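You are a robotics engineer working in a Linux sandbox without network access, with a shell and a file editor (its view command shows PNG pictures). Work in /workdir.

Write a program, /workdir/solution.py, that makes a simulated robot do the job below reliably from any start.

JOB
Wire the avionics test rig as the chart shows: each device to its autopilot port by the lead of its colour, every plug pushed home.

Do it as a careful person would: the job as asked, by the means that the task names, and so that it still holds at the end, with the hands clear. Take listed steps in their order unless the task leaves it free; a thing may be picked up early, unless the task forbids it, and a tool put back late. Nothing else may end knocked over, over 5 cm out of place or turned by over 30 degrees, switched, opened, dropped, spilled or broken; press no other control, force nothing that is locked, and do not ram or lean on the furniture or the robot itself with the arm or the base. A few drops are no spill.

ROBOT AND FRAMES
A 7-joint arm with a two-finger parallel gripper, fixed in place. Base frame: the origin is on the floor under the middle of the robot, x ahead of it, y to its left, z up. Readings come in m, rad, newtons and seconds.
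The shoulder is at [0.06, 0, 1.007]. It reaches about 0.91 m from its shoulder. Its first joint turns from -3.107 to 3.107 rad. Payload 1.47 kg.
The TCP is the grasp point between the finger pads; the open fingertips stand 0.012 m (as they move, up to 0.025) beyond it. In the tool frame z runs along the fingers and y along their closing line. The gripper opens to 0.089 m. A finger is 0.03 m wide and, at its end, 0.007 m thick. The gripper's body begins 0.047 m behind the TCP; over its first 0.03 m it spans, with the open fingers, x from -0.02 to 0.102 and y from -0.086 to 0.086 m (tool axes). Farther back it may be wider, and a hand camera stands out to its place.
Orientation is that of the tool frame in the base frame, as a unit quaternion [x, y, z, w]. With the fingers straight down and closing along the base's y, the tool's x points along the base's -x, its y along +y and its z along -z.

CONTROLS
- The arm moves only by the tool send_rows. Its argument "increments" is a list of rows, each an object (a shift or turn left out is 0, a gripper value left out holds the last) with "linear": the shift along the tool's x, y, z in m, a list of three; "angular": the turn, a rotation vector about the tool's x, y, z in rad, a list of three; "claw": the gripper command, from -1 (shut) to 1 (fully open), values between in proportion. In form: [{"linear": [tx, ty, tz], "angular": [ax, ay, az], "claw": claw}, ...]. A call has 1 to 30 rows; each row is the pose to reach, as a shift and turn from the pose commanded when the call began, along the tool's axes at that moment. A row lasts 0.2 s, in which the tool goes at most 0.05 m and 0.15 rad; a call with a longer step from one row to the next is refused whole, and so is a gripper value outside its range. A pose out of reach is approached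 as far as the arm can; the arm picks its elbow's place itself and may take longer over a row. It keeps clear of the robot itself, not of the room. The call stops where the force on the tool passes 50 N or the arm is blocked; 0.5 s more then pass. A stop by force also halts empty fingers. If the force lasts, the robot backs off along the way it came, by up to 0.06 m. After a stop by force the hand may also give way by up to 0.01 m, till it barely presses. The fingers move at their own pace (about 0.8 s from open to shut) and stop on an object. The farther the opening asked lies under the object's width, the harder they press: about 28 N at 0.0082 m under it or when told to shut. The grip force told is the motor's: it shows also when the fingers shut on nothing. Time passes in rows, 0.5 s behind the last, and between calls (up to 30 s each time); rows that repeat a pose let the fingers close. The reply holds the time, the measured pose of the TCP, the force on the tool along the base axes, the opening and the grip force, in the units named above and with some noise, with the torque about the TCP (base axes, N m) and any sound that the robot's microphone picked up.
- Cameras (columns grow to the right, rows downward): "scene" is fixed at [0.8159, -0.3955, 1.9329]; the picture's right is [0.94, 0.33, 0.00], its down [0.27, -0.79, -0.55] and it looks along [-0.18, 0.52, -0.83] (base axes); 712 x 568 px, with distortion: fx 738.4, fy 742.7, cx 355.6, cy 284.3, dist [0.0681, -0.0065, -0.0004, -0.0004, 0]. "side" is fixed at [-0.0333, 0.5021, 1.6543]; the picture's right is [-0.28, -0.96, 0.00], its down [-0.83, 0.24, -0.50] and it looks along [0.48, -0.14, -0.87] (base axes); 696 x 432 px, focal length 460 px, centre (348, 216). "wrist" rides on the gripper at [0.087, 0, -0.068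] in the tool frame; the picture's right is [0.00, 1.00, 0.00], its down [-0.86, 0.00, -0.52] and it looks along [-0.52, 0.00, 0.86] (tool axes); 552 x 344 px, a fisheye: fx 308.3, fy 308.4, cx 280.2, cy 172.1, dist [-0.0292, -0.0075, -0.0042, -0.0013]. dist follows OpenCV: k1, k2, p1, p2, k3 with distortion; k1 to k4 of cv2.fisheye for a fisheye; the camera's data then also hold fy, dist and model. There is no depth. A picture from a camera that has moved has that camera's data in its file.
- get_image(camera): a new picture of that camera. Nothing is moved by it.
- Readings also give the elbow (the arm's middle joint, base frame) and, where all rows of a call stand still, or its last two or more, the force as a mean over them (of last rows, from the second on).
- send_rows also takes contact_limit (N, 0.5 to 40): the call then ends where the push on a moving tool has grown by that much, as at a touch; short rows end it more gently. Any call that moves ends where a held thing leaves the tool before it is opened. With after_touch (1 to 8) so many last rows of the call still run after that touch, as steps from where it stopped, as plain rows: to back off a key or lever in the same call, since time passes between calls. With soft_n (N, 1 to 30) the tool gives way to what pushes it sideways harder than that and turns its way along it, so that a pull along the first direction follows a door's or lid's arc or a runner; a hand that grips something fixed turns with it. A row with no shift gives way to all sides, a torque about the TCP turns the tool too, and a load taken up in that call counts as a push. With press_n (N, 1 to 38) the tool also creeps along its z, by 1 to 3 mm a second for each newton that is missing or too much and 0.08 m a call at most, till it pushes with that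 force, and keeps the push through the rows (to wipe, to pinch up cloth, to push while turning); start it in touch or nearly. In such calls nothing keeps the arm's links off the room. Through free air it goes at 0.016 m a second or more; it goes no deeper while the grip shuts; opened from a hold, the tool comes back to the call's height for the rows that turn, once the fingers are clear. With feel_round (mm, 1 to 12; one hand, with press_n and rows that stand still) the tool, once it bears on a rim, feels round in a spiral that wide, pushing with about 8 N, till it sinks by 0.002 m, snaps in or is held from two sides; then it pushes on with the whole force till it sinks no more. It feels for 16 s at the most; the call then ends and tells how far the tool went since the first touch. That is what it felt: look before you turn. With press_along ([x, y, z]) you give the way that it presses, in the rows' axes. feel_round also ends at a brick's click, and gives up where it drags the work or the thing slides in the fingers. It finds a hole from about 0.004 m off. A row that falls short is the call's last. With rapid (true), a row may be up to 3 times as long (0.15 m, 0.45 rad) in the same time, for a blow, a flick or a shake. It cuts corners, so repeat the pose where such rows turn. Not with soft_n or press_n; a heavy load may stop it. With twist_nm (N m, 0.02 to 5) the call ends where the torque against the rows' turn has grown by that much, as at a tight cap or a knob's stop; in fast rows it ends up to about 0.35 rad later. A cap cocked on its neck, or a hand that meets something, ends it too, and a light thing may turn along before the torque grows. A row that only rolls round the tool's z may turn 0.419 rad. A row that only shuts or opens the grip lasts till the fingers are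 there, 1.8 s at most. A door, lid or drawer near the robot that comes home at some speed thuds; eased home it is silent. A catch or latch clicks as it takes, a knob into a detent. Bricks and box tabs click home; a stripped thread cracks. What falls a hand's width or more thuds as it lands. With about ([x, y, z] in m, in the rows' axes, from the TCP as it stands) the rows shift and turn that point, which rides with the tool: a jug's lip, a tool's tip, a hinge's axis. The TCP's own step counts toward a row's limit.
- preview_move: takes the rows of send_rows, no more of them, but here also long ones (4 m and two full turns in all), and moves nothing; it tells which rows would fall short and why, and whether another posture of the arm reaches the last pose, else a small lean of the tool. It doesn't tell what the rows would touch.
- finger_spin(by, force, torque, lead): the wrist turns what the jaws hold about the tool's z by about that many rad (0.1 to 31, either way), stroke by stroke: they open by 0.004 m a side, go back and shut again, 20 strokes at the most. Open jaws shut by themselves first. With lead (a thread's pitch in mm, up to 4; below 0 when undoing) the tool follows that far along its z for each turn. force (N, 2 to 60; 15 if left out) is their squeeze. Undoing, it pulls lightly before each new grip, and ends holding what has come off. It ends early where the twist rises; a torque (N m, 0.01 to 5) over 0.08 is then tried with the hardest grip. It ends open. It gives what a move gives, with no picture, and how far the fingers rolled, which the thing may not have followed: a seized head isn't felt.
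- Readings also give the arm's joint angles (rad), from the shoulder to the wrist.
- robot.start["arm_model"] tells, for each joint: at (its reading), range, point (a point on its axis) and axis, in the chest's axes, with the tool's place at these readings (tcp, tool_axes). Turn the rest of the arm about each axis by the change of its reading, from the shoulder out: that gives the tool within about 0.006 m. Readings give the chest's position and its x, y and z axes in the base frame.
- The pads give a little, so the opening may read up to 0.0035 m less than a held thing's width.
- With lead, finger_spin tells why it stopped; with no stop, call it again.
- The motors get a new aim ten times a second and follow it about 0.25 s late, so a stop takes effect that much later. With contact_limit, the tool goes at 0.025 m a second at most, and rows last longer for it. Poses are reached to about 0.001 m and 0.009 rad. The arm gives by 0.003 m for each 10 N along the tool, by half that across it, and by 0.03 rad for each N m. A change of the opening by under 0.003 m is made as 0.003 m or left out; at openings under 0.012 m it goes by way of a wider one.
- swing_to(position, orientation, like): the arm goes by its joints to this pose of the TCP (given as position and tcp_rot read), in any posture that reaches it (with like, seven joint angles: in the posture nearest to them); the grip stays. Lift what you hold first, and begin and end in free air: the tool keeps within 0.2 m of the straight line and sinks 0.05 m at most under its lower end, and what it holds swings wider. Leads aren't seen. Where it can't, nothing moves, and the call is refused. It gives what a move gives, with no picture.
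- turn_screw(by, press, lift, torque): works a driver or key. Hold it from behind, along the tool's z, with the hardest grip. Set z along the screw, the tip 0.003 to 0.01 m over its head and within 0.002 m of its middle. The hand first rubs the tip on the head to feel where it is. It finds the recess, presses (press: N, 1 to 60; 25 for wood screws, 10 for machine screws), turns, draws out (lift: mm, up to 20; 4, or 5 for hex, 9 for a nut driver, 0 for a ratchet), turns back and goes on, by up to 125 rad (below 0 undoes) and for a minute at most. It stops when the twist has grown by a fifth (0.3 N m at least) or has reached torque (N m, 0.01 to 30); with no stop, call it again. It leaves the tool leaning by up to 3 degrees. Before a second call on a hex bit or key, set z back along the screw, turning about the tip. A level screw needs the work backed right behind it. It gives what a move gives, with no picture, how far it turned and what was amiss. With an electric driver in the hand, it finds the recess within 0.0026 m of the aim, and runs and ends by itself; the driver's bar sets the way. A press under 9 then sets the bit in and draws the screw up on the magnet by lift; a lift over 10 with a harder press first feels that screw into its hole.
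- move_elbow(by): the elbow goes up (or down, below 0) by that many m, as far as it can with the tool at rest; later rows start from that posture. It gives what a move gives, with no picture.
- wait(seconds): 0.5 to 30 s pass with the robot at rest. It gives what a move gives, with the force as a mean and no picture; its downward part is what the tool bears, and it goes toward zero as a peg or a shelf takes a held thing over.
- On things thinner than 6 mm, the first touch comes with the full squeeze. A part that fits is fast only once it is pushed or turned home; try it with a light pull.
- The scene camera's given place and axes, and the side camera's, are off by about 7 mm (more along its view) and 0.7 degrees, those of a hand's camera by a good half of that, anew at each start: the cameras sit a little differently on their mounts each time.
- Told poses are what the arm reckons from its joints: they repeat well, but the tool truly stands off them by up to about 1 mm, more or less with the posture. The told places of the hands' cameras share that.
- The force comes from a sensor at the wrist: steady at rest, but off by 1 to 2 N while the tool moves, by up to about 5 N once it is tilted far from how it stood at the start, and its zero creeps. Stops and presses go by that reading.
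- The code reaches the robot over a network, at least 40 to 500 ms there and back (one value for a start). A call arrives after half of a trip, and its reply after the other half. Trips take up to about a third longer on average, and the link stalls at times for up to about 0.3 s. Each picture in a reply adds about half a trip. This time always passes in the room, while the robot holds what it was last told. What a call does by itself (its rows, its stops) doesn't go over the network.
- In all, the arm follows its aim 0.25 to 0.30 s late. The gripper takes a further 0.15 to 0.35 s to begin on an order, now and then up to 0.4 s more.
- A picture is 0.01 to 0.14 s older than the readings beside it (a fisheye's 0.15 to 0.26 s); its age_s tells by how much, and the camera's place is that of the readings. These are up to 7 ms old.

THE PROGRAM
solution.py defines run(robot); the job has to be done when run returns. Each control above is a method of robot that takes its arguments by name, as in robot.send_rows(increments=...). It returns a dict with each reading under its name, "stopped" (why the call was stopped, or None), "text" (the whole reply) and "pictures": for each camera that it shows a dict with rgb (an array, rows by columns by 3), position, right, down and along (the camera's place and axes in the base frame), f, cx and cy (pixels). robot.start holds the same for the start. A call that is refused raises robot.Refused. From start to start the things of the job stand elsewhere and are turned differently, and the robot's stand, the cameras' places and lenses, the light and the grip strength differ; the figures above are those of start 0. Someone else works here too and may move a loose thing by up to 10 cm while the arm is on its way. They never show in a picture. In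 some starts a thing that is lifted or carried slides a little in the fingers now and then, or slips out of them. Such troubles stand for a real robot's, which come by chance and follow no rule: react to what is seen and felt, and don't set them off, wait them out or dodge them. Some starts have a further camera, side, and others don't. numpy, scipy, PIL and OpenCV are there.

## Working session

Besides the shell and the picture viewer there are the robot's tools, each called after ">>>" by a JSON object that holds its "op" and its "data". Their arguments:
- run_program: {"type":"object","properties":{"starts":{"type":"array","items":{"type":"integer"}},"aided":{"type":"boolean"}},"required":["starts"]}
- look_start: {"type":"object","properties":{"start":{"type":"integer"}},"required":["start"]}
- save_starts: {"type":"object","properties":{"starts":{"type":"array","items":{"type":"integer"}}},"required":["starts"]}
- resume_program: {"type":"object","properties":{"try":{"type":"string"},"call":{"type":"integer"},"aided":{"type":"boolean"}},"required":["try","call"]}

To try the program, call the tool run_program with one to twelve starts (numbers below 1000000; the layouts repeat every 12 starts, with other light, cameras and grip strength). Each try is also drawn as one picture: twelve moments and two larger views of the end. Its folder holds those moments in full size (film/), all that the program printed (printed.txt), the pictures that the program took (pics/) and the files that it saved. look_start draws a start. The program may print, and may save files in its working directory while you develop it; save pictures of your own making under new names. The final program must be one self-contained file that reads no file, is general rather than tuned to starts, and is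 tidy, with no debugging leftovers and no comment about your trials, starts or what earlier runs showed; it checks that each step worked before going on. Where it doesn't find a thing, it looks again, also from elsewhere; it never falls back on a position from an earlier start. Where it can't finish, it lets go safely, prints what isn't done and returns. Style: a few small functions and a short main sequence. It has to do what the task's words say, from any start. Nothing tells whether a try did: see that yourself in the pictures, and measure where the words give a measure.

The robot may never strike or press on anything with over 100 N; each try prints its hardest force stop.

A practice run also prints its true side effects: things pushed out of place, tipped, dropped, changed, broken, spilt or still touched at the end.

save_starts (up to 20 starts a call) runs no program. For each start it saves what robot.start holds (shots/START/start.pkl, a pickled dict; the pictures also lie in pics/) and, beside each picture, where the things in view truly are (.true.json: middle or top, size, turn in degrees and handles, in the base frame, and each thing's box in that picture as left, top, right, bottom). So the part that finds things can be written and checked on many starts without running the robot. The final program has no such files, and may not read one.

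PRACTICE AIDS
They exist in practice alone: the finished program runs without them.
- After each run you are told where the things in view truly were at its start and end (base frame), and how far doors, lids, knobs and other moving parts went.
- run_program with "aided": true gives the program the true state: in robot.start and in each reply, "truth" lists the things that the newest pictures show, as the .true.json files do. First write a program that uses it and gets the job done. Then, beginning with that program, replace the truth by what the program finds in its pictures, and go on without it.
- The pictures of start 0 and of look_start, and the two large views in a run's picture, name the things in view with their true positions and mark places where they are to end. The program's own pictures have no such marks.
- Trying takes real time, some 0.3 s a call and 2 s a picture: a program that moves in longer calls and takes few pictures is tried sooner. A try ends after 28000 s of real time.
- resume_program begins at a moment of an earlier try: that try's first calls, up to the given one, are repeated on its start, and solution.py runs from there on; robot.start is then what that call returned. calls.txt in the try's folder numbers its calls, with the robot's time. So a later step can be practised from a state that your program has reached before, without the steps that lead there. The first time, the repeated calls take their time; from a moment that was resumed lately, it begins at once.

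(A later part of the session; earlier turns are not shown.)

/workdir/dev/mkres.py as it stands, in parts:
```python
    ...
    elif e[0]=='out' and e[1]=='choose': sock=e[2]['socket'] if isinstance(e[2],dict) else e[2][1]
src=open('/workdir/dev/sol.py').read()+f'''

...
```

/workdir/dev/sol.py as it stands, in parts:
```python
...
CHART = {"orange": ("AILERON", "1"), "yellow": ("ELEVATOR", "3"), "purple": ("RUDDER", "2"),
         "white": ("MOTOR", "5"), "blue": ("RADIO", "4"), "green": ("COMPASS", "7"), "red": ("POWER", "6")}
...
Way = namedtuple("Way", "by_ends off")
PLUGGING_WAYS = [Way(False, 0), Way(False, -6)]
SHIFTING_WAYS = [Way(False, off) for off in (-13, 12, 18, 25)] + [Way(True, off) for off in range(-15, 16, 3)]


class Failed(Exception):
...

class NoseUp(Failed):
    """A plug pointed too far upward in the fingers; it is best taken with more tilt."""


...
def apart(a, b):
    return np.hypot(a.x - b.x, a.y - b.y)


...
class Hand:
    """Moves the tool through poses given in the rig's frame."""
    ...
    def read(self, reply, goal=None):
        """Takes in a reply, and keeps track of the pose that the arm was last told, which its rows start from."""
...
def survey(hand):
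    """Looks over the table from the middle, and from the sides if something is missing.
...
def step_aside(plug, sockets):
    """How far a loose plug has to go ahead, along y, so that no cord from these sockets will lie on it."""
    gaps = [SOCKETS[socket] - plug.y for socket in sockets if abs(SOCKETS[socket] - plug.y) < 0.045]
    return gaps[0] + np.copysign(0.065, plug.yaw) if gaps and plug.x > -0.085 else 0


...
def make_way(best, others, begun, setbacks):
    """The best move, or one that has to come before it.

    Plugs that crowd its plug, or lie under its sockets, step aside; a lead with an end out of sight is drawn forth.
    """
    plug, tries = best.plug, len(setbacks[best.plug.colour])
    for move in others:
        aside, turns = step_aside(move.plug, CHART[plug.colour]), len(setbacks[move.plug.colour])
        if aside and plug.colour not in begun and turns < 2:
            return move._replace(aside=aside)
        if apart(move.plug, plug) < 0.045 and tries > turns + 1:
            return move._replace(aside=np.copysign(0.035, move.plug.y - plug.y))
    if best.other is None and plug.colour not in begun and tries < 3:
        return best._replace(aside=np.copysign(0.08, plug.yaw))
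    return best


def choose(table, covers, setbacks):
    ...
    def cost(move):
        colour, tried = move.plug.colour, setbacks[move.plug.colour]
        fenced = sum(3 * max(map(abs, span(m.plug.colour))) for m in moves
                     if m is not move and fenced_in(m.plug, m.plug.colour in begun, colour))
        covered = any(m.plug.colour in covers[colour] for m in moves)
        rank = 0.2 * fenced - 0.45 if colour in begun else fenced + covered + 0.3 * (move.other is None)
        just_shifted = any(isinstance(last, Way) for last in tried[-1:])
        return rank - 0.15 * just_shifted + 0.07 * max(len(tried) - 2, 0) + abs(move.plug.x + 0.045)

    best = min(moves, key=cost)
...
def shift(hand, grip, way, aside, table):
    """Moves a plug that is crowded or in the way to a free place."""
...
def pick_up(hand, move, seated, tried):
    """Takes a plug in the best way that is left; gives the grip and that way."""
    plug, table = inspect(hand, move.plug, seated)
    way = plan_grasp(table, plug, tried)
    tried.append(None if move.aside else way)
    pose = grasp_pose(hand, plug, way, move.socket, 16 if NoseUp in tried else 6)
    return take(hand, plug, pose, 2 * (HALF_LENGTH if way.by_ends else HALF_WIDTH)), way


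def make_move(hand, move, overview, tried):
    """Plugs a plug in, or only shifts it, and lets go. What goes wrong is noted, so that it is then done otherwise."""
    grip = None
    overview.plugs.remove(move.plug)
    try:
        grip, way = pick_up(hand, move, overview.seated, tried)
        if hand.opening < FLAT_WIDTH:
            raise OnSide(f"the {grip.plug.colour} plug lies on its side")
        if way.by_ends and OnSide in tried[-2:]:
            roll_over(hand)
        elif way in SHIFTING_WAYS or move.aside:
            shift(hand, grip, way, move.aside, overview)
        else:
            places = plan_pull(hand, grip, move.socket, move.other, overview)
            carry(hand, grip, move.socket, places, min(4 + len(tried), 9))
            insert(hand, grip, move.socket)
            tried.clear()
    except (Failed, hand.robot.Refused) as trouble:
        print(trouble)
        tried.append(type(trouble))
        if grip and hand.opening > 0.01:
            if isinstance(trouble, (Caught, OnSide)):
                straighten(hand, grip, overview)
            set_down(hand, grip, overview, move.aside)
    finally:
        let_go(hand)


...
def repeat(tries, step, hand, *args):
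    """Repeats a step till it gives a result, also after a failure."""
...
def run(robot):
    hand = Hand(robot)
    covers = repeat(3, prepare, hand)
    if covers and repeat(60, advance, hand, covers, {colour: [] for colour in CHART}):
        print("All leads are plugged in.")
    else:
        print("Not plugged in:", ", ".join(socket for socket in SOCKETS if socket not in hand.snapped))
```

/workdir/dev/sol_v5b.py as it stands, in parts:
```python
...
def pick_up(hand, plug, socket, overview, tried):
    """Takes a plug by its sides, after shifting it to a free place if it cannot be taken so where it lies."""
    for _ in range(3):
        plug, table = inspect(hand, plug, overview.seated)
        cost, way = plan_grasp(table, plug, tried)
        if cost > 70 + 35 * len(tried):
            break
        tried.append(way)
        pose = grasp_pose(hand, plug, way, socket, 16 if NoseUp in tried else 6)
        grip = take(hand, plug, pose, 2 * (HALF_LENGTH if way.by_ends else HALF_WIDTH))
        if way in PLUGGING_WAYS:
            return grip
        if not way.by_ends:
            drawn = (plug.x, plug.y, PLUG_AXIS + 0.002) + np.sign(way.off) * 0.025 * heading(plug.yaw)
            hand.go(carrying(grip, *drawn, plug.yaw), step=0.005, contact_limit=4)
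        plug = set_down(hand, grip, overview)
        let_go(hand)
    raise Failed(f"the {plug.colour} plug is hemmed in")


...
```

View /tmp/s62.png

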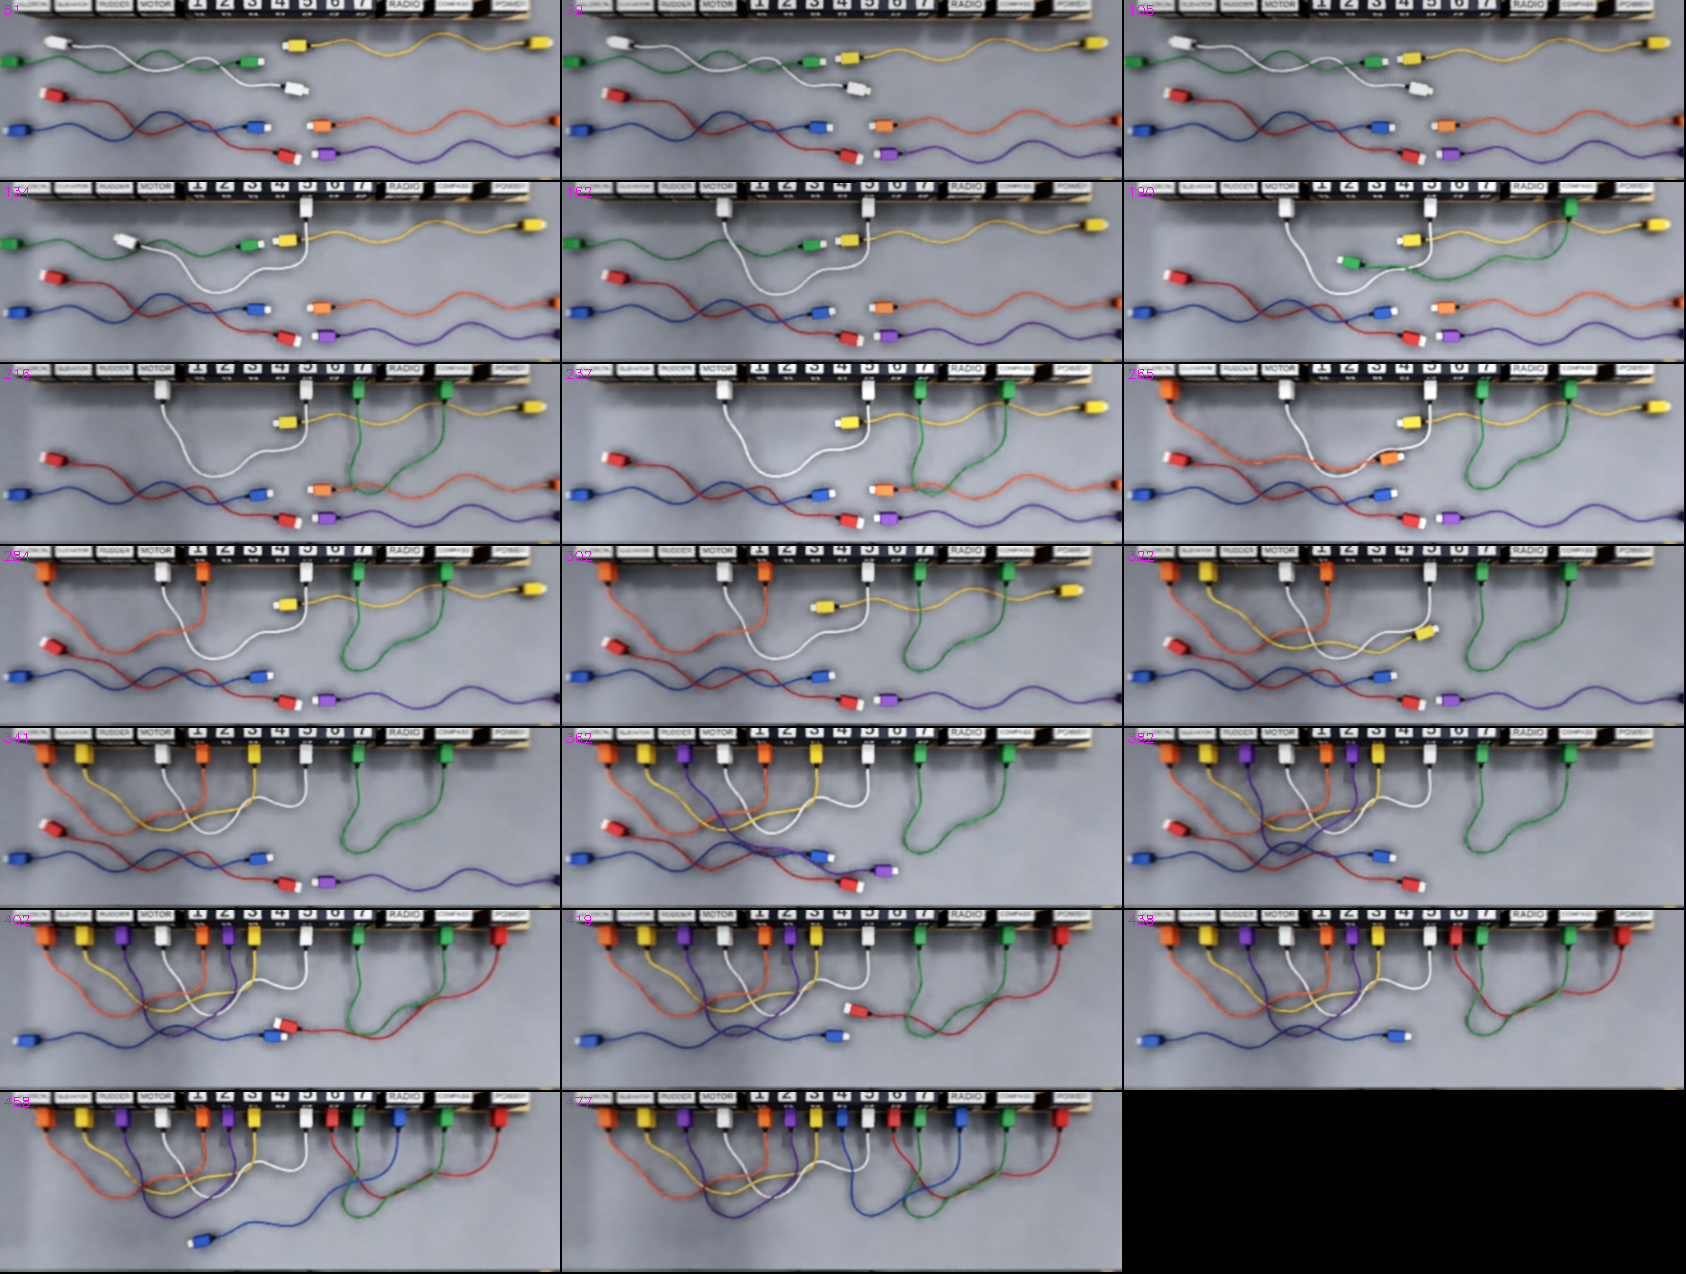

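View /tmp/s65.png

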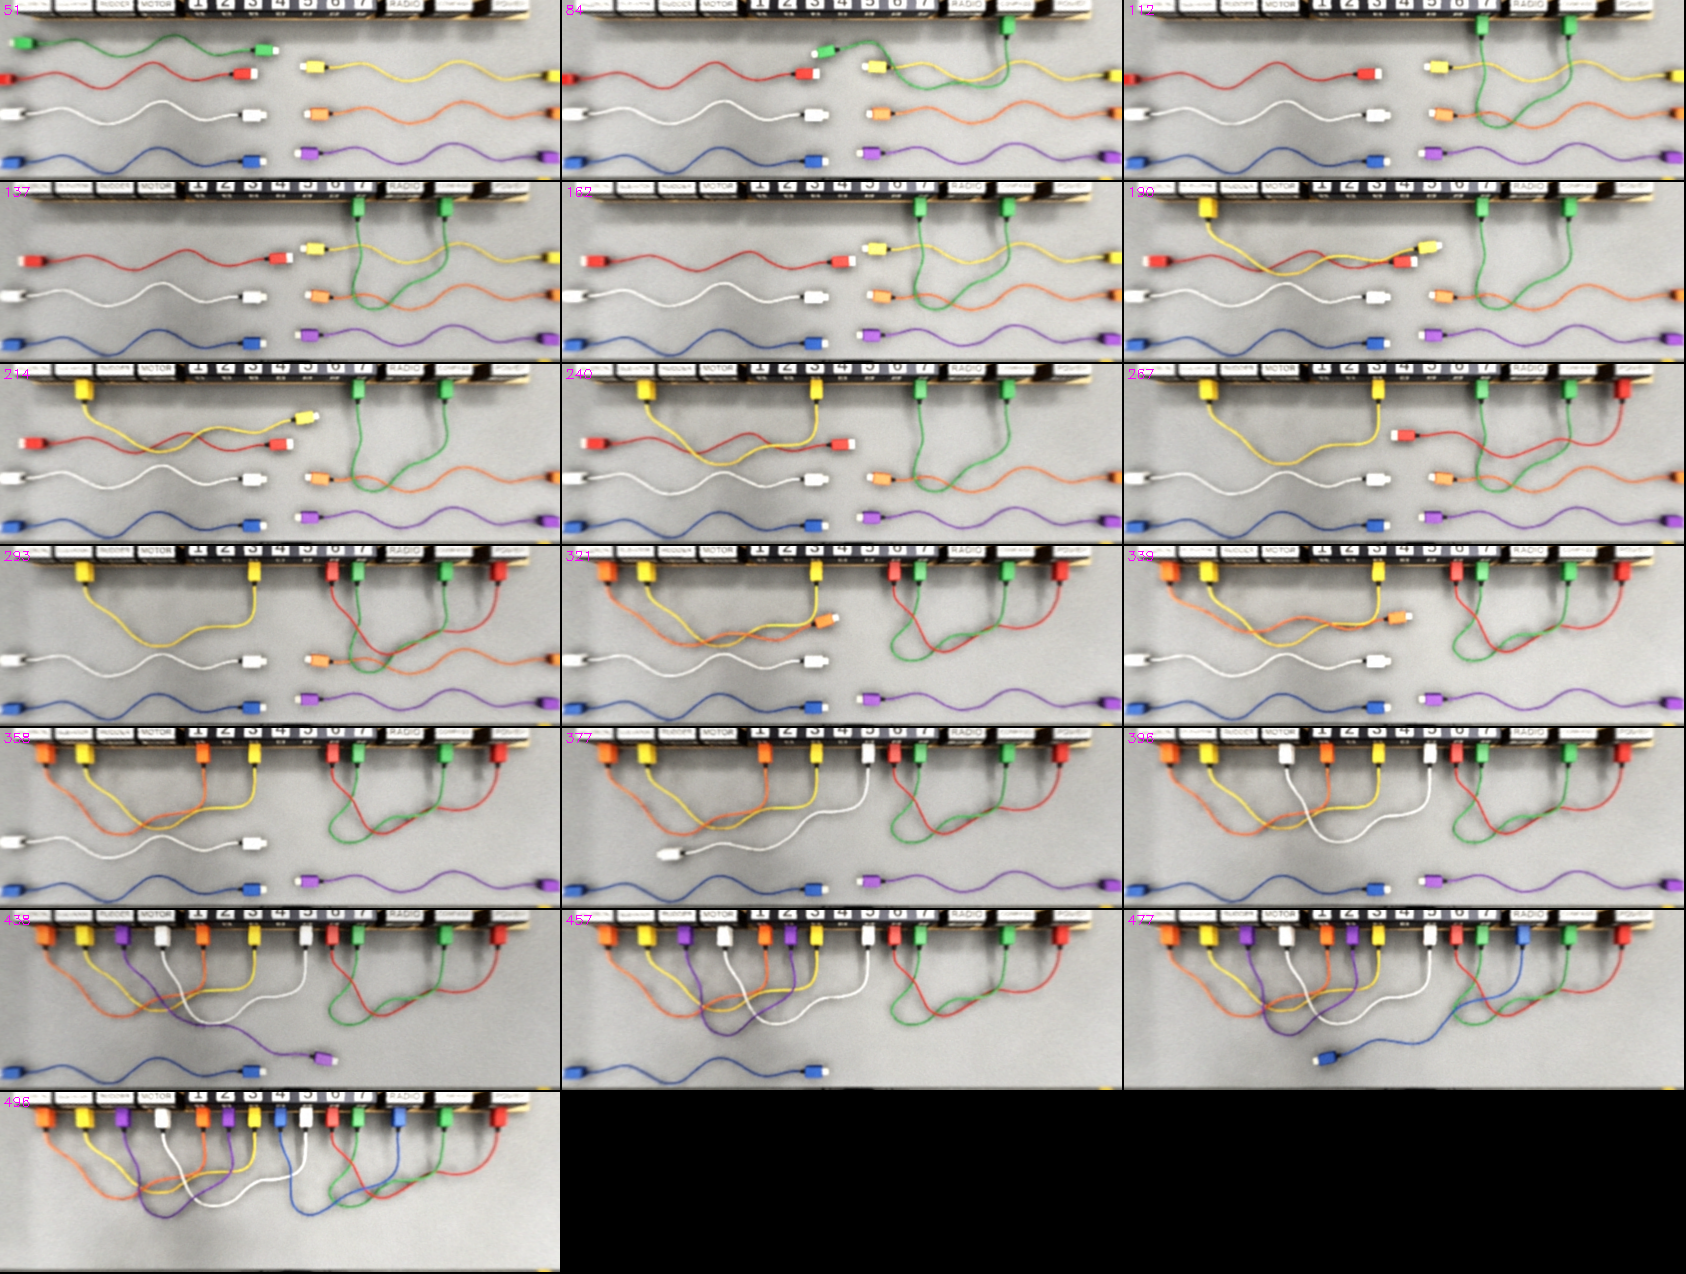

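```bash
cd /workdir; python3 - <<'EOF'
p='dev/sol.py'
s=open(p).read()
def rep(a,b):
    global s
    assert s.count(a)==1,(s.count(a),a)
    s=s.replace(a,b)
rep('''class NoseUp(Failed):
    """A plug pointed too far upward in the fingers; it is best taken with more tilt."""
''','''class NoseUp(Failed):
    """A plug pointed too far upward in the fingers; it is best taken with more tilt."""
''')
rep('''SHIFTING_WAYS = [Way(False, off) for off in (-13, 12, 18, 25)] + [Way(True, off) for off in range(-15, 16, 3)]
''','''SHIFTING_WAYS = [Way(False, off) for off in (-13, 12, 18, 25)] + [Way(True, off) for off in range(-15, 16, 3)]
MADE_WAY = "made way"
''')
rep('''        aside, turns = step_aside(move.plug, CHART[plug.colour]), len(setbacks[move.plug.colour])
        if aside and plug.colour not in begun and turns < 2:
            return move._replace(aside=aside)
        if apart(move.plug, plug) < 0.045 and tries > turns + 1:
''','''        aside, tried = step_aside(move.plug, CHART[plug.colour]), setbacks[move.plug.colour]
        if aside and plug.colour not in begun and tried[-2:].count(MADE_WAY) < 2 and len(tried) < 10:
            return move._replace(aside=aside)
        if apart(move.plug, plug) < 0.045 and tries > len(tried) + 1:
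''')
rep('''        return rank - 0.15 * just_shifted + 0.07 * max(len(tried) - 2, 0) + abs(move.plug.x + 0.045)
''','''        trouble = max(len(tried) - tried.count(MADE_WAY) - 2, 0)
        return rank - 0.15 * just_shifted + 0.07 * trouble + abs(move.plug.x + 0.045)
''')
rep('''    tried.append(None if move.aside else way)
''','''    tried.append(way)
''')
rep('''            shift(hand, grip, way, move.aside, overview)
''','''            shift(hand, grip, way, move.aside, overview)
            tried[-1] = MADE_WAY if move.aside else way
''')
rep('repeat(60, advance','repeat(50, advance')
open(p,'w').write(s)
EOF
diff dev/sol_v11.py dev/sol.py; sed -n 585,640p dev/sol.py; sed -n 858,900p dev/sol.py
```

```text
47a48
> MADE_WAY = "made way"
605,606c606,607
<         aside, turns = step_aside(move.plug, CHART[plug.colour]), len(setbacks[move.plug.colour])
<         if aside and plug.colour not in begun and turns < 2:
---
>         aside, tried = step_aside(move.plug, CHART[plug.colour]), setbacks[move.plug.colour]
>         if aside and plug.colour not in begun and tried[-2:].count(MADE_WAY) < 2 and len(tried) < 10:
608c609
<         if apart(move.plug, plug) < 0.045 and tries > turns + 1:
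---
>         if apart(move.plug, plug) < 0.045 and tries > len(tried) + 1:
628c629,630
<         return rank - 0.15 * just_shifted + 0.07 * max(len(tried) - 2, 0) + abs(move.plug.x + 0.045)
---
>         trouble = max(len(tried) - tried.count(MADE_WAY) - 2, 0)
>         return rank - 0.15 * just_shifted + 0.07 * trouble + abs(move.plug.x + 0.045)
863c865
<     tried.append(None if move.aside else way)
---
>     tried.append(way)
879a882
>             tried[-1] = MADE_WAY if move.aside else way
930c933
<     if covers and repeat(60, advance, hand, covers, {colour: [] for colour in CHART}):
---
>     if covers and repeat(50, advance, hand, covers, {colour: [] for colour in CHART}):
def next_moves(table):
    """For each unfinished lead: the plug that draws it along, that plug's socket, and the other loose plug."""
    moves = []
    for colour in CHART:
        sockets = open_sockets(colour, table.seated)
        ends = sorted([p for p in table.plugs if p.colour == colour][:len(sockets)], key=lambda p: p.y)
        if ends:
            first = 0 if np.mean([p.y for p in ends]) > np.mean([SOCKETS[s] for s in sockets]) else -1
            moves.append(Move(ends.pop(first), sockets[first], ends[0] if ends else None, 0))
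    if not moves:
        raise Failed("no loose plug is in sight")
    return moves


def make_way(best, others, begun, setbacks):
    """The best move, or one that has to come before it.

    Plugs that crowd its plug, or lie under its sockets, step aside; a lead with an end out of sight is drawn forth.
    """
    plug, tries = best.plug, len(setbacks[best.plug.colour])
    for move in others:
        aside, tried = step_aside(move.plug, CHART[plug.colour]), setbacks[move.plug.colour]
        if aside and plug.colour not in begun and tried[-2:].count(MADE_WAY) < 2 and len(tried) < 10:
            return move._replace(aside=aside)
        if apart(move.plug, plug) < 0.045 and tries > len(tried) + 1:
            return move._replace(aside=np.copysign(0.035, move.plug.y - plug.y))
    if best.other is None and plug.colour not in begun and tries < 3:
        return best._replace(aside=np.copysign(0.08, plug.yaw))
    return best


def choose(table, covers, setbacks):
    """The next move. A begun lead is finished first; then comes the one nearest to the rig that is under no loose
    lead and fences none in. The farther out a lead's device is, the harder it is to get the lead out of a fence."""
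    moves = next_moves(table)
    begun = [colour for colour in CHART if len(open_sockets(colour, table.seated)) == 1]

    def cost(move):
        colour, tried = move.plug.colour, setbacks[move.plug.colour]
        fenced = sum(3 * max(map(abs, span(m.plug.colour))) for m in moves
                     if m is not move and fenced_in(m.plug, m.plug.colour in begun, colour))
        covered = any(m.plug.colour in covers[colour] for m in moves)
        rank = 0.2 * fenced - 0.45 if colour in begun else fenced + covered + 0.3 * (move.other is None)
        just_shifted = any(isinstance(last, Way) for last in tried[-1:])
        trouble = max(len(tried) - tried.count(MADE_WAY) - 2, 0)
        return rank - 0.15 * just_shifted + 0.07 * trouble + abs(move.plug.x + 0.045)

    best = min(moves, key=cost)
    return make_way(best, [move for move in moves if move is not best], begun, setbacks)


def inspect(hand, plug, seated):
    """Looks at a plug from straight above; gives the plug and the table round it."""
    yaw = np.clip(plug.yaw, -120 * DEG, 120 * DEG)
    pose = np.r_[(plug.x, plug.y, 0.1) - 0.055 * heading(yaw), yaw, LOOK_TILT]
    try:
    return socket in hand.snapped


def pick_up(hand, move, seated, tried):
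    """Takes a plug in the best way that is left; gives the grip and that way."""
    plug, table = inspect(hand, move.plug, seated)
    way = plan_grasp(table, plug, tried)
    tried.append(way)
    pose = grasp_pose(hand, plug, way, move.socket, 16 if NoseUp in tried else 6)
    return take(hand, plug, pose, 2 * (HALF_LENGTH if way.by_ends else HALF_WIDTH)), way


def make_move(hand, move, overview, tried):
    """Plugs a plug in, or only shifts it, and lets go. What goes wrong is noted, so that it is then done otherwise."""
    grip = None
    overview.plugs.remove(move.plug)
    try:
        grip, way = pick_up(hand, move, overview.seated, tried)
        if hand.opening < FLAT_WIDTH:
            raise OnSide(f"the {grip.plug.colour} plug lies on its side")
        if way.by_ends and OnSide in tried[-2:]:
            roll_over(hand)
        elif way in SHIFTING_WAYS or move.aside:
            shift(hand, grip, way, move.aside, overview)
            tried[-1] = MADE_WAY if move.aside else way
        else:
            places = plan_pull(hand, grip, move.socket, move.other, overview)
            carry(hand, grip, move.socket, places, min(4 + len(tried), 9))
            insert(hand, grip, move.socket)
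            tried.clear()
    except (Failed, hand.robot.Refused) as trouble:
        print(trouble)
        tried.append(type(trouble))
        if grip and hand.opening > 0.01:
            if isinstance(trouble, (Caught, OnSide)):
                straighten(hand, grip, overview)
            set_down(hand, grip, overview, move.aside)
    finally:
        let_go(hand)


def prepare(hand):
    """Finds and measures the rig, and feels for the table; tells which leads lie across which."""
```

View /tmp/s69.png

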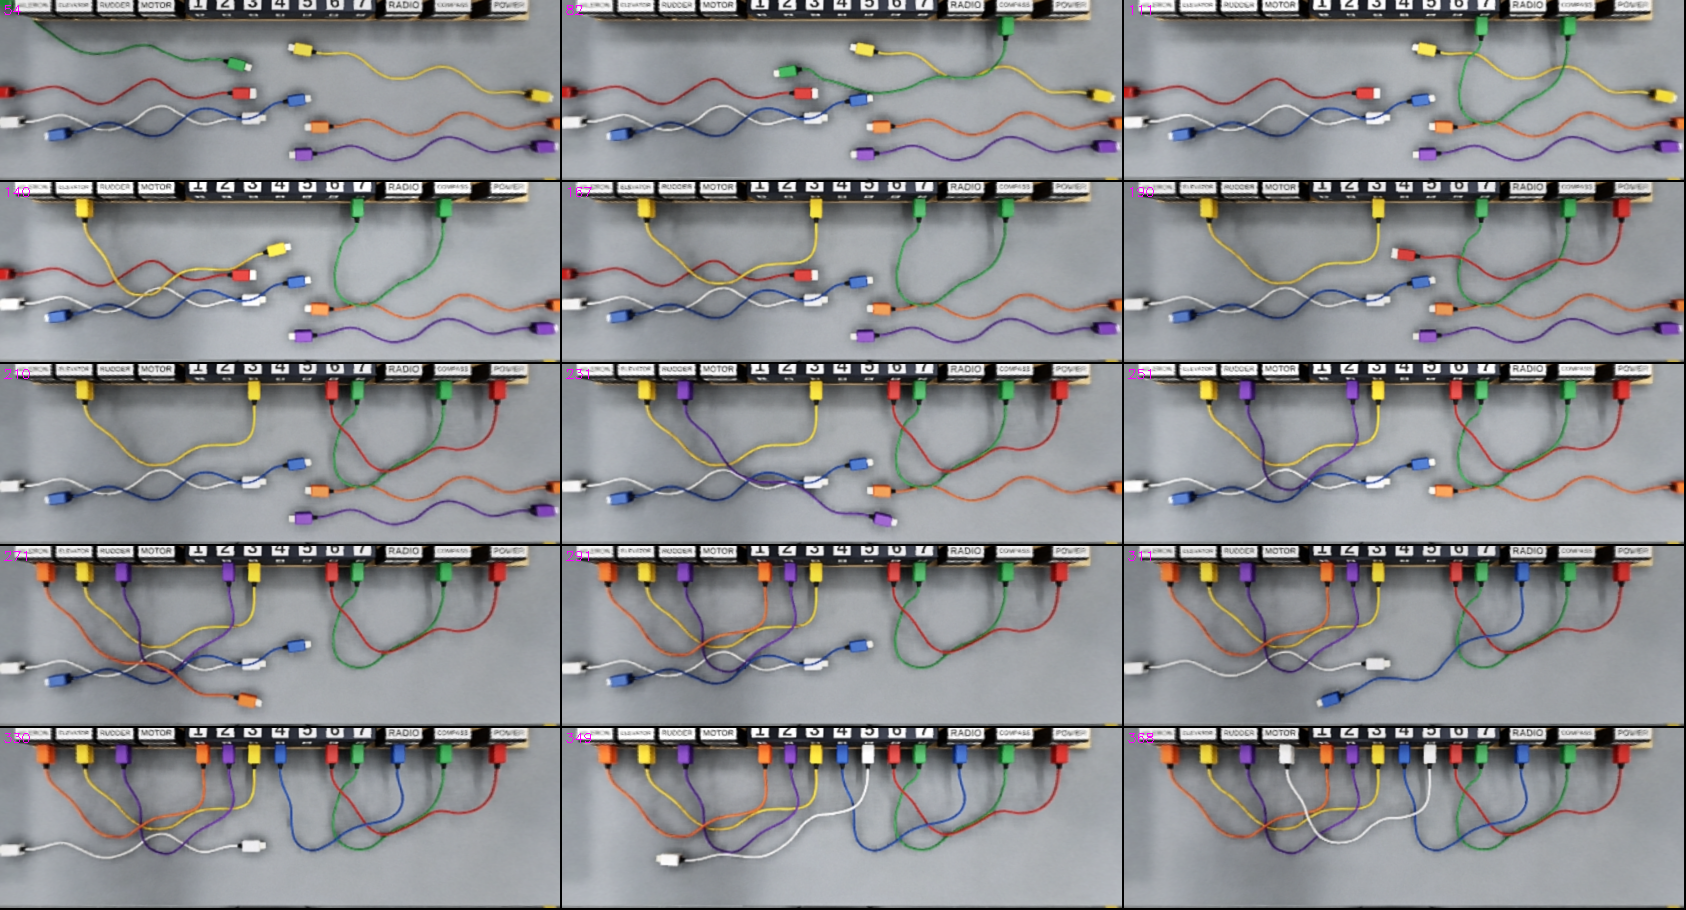

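```bash
cd /workdir; cat dev/sol.py > solution.py; cat >> solution.py <<'EOF'


def run(robot):
    hand = Hand(robot)
    hand.frame = np.array([0.52766403, 0.40564328, 0.72924421, 0.78497426])
    hand.mount = np.array([0.00174593, -0.00025861, 0.00174165, -0.00225197, -0.00040726, 0.0071601])
    hand.floor = 0.0002
    covers = {c: [] for c in CHART}
    covers["green"] = ["red"]
    setbacks = {c: [] for c in CHART}
    setbacks["yellow"] = [Way(True, 0), Failed]
    for _ in range(4):
        repeat(1, advance, hand, covers, setbacks)
        print({k: v for k, v in setbacks.items() if v}, hand.snapped)
    survey(hand)
EOF
```

```text
(no output)
```

>>> {"op": "resume_program", "data": {"try": "027_start67", "call": 45, "aided": true}}

```text
start 67: the program ran to its end; ended at 238 s after 71 calls; force stops 0; side effects: none; picture: runs/030_start67/film.png
truly, at the start (base frame, m): orange lead middle [0.599, 0.128, 0.732]; orange plug middle [0.471, 0.253, 0.736], turned 45.0 degrees; orange plug middle [0.726, 0.002, 0.736], turned -135.0 degrees; yellow lead middle [0.683, 0.231, 0.732]; yellow plug middle [0.544, 0.355, 0.736], turned 52.0 degrees; yellow plug middle [0.828, 0.136, 0.736], turned -128.0 degrees; purple lead middle [0.555, 0.109, 0.732]; purple plug middle [0.425, 0.233, 0.736], turned 46.0 degrees; purple plug middle [0.684, -0.015, 0.736], turned -134.0 degrees; white lead middle [0.277, 0.452, 0.732]; white plug middle [0.151, 0.58, 0.736], turned 45.0 degrees; white plug middle [0.403, 0.325, 0.736], turned -135.0 degrees; blue lead middle [0.223, 0.431, 0.732]; blue plug middle [0.107, 0.567, 0.736], turned 41.0 degrees; blue plug middle [0.341, 0.295, 0.736], turned -139.0 degrees; green lead middle [0.403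, 0.458, 0.732]
truly, at the end (base frame, m): orange lead middle [0.599, 0.128, 0.732]; orange plug middle [0.474, 0.256, 0.736], turned 43.0 degrees; orange plug middle [0.726, 0.002, 0.736], turned -135.0 degrees; yellow lead middle [0.63, 0.252, 0.732]; yellow plug middle [0.488, 0.372, 0.736], turned 51.0 degrees; yellow plug middle [0.77, 0.142, 0.736], turned -143.0 degrees; purple lead middle [0.555, 0.109, 0.732]; purple plug middle [0.425, 0.233, 0.736], turned 46.0 degrees; purple plug middle [0.684, -0.015, 0.736], turned -134.0 degrees; white lead middle [0.277, 0.452, 0.732]; white plug middle [0.151, 0.58, 0.736], turned 45.0 degrees; white plug middle [0.403, 0.325, 0.736], turned -136.0 degrees; blue lead middle [0.223, 0.431, 0.732]; blue plug middle [0.107, 0.567, 0.736], turned 41.0 degrees; blue plug middle [0.341, 0.295, 0.736], turned -139.0 degrees; green lead middle [0.448, 0.395, 0.732]
{'yellow': [Way(by_ends=True, off=0), <class '<run_path>.Failed'>, 'made way']} set()
{'yellow': [Way(by_ends=True, off=0), <class '<run_path>.Failed'>, 'made way'], 'green': ['made way']} set()
{'yellow': [Way(by_ends=True, off=0), <class '<run_path>.Failed'>, 'made way'], 'green': ['made way'], 'red': [Way(by_ends=True, off=0)]} set()
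{'yellow': [Way(by_ends=True, off=0), <class '<run_path>.Failed'>, 'made way'], 'green': ['made way']} {'POWER'}
```

```bash
cd /workdir; cp dev/sol.py dev/sol_v12.py; cp dev/sol.py solution.py; tail -12 solution.py
```

```text
        except (Failed, hand.robot.Refused) as trouble:
            print(trouble)
    return None


def run(robot):
    hand = Hand(robot)
    covers = repeat(3, prepare, hand)
    if covers and repeat(50, advance, hand, covers, {colour: [] for colour in CHART}):
        print("All leads are plugged in.")
    else:
        print("Not plugged in:", ", ".join(socket for socket in SOCKETS if socket not in hand.snapped))
```

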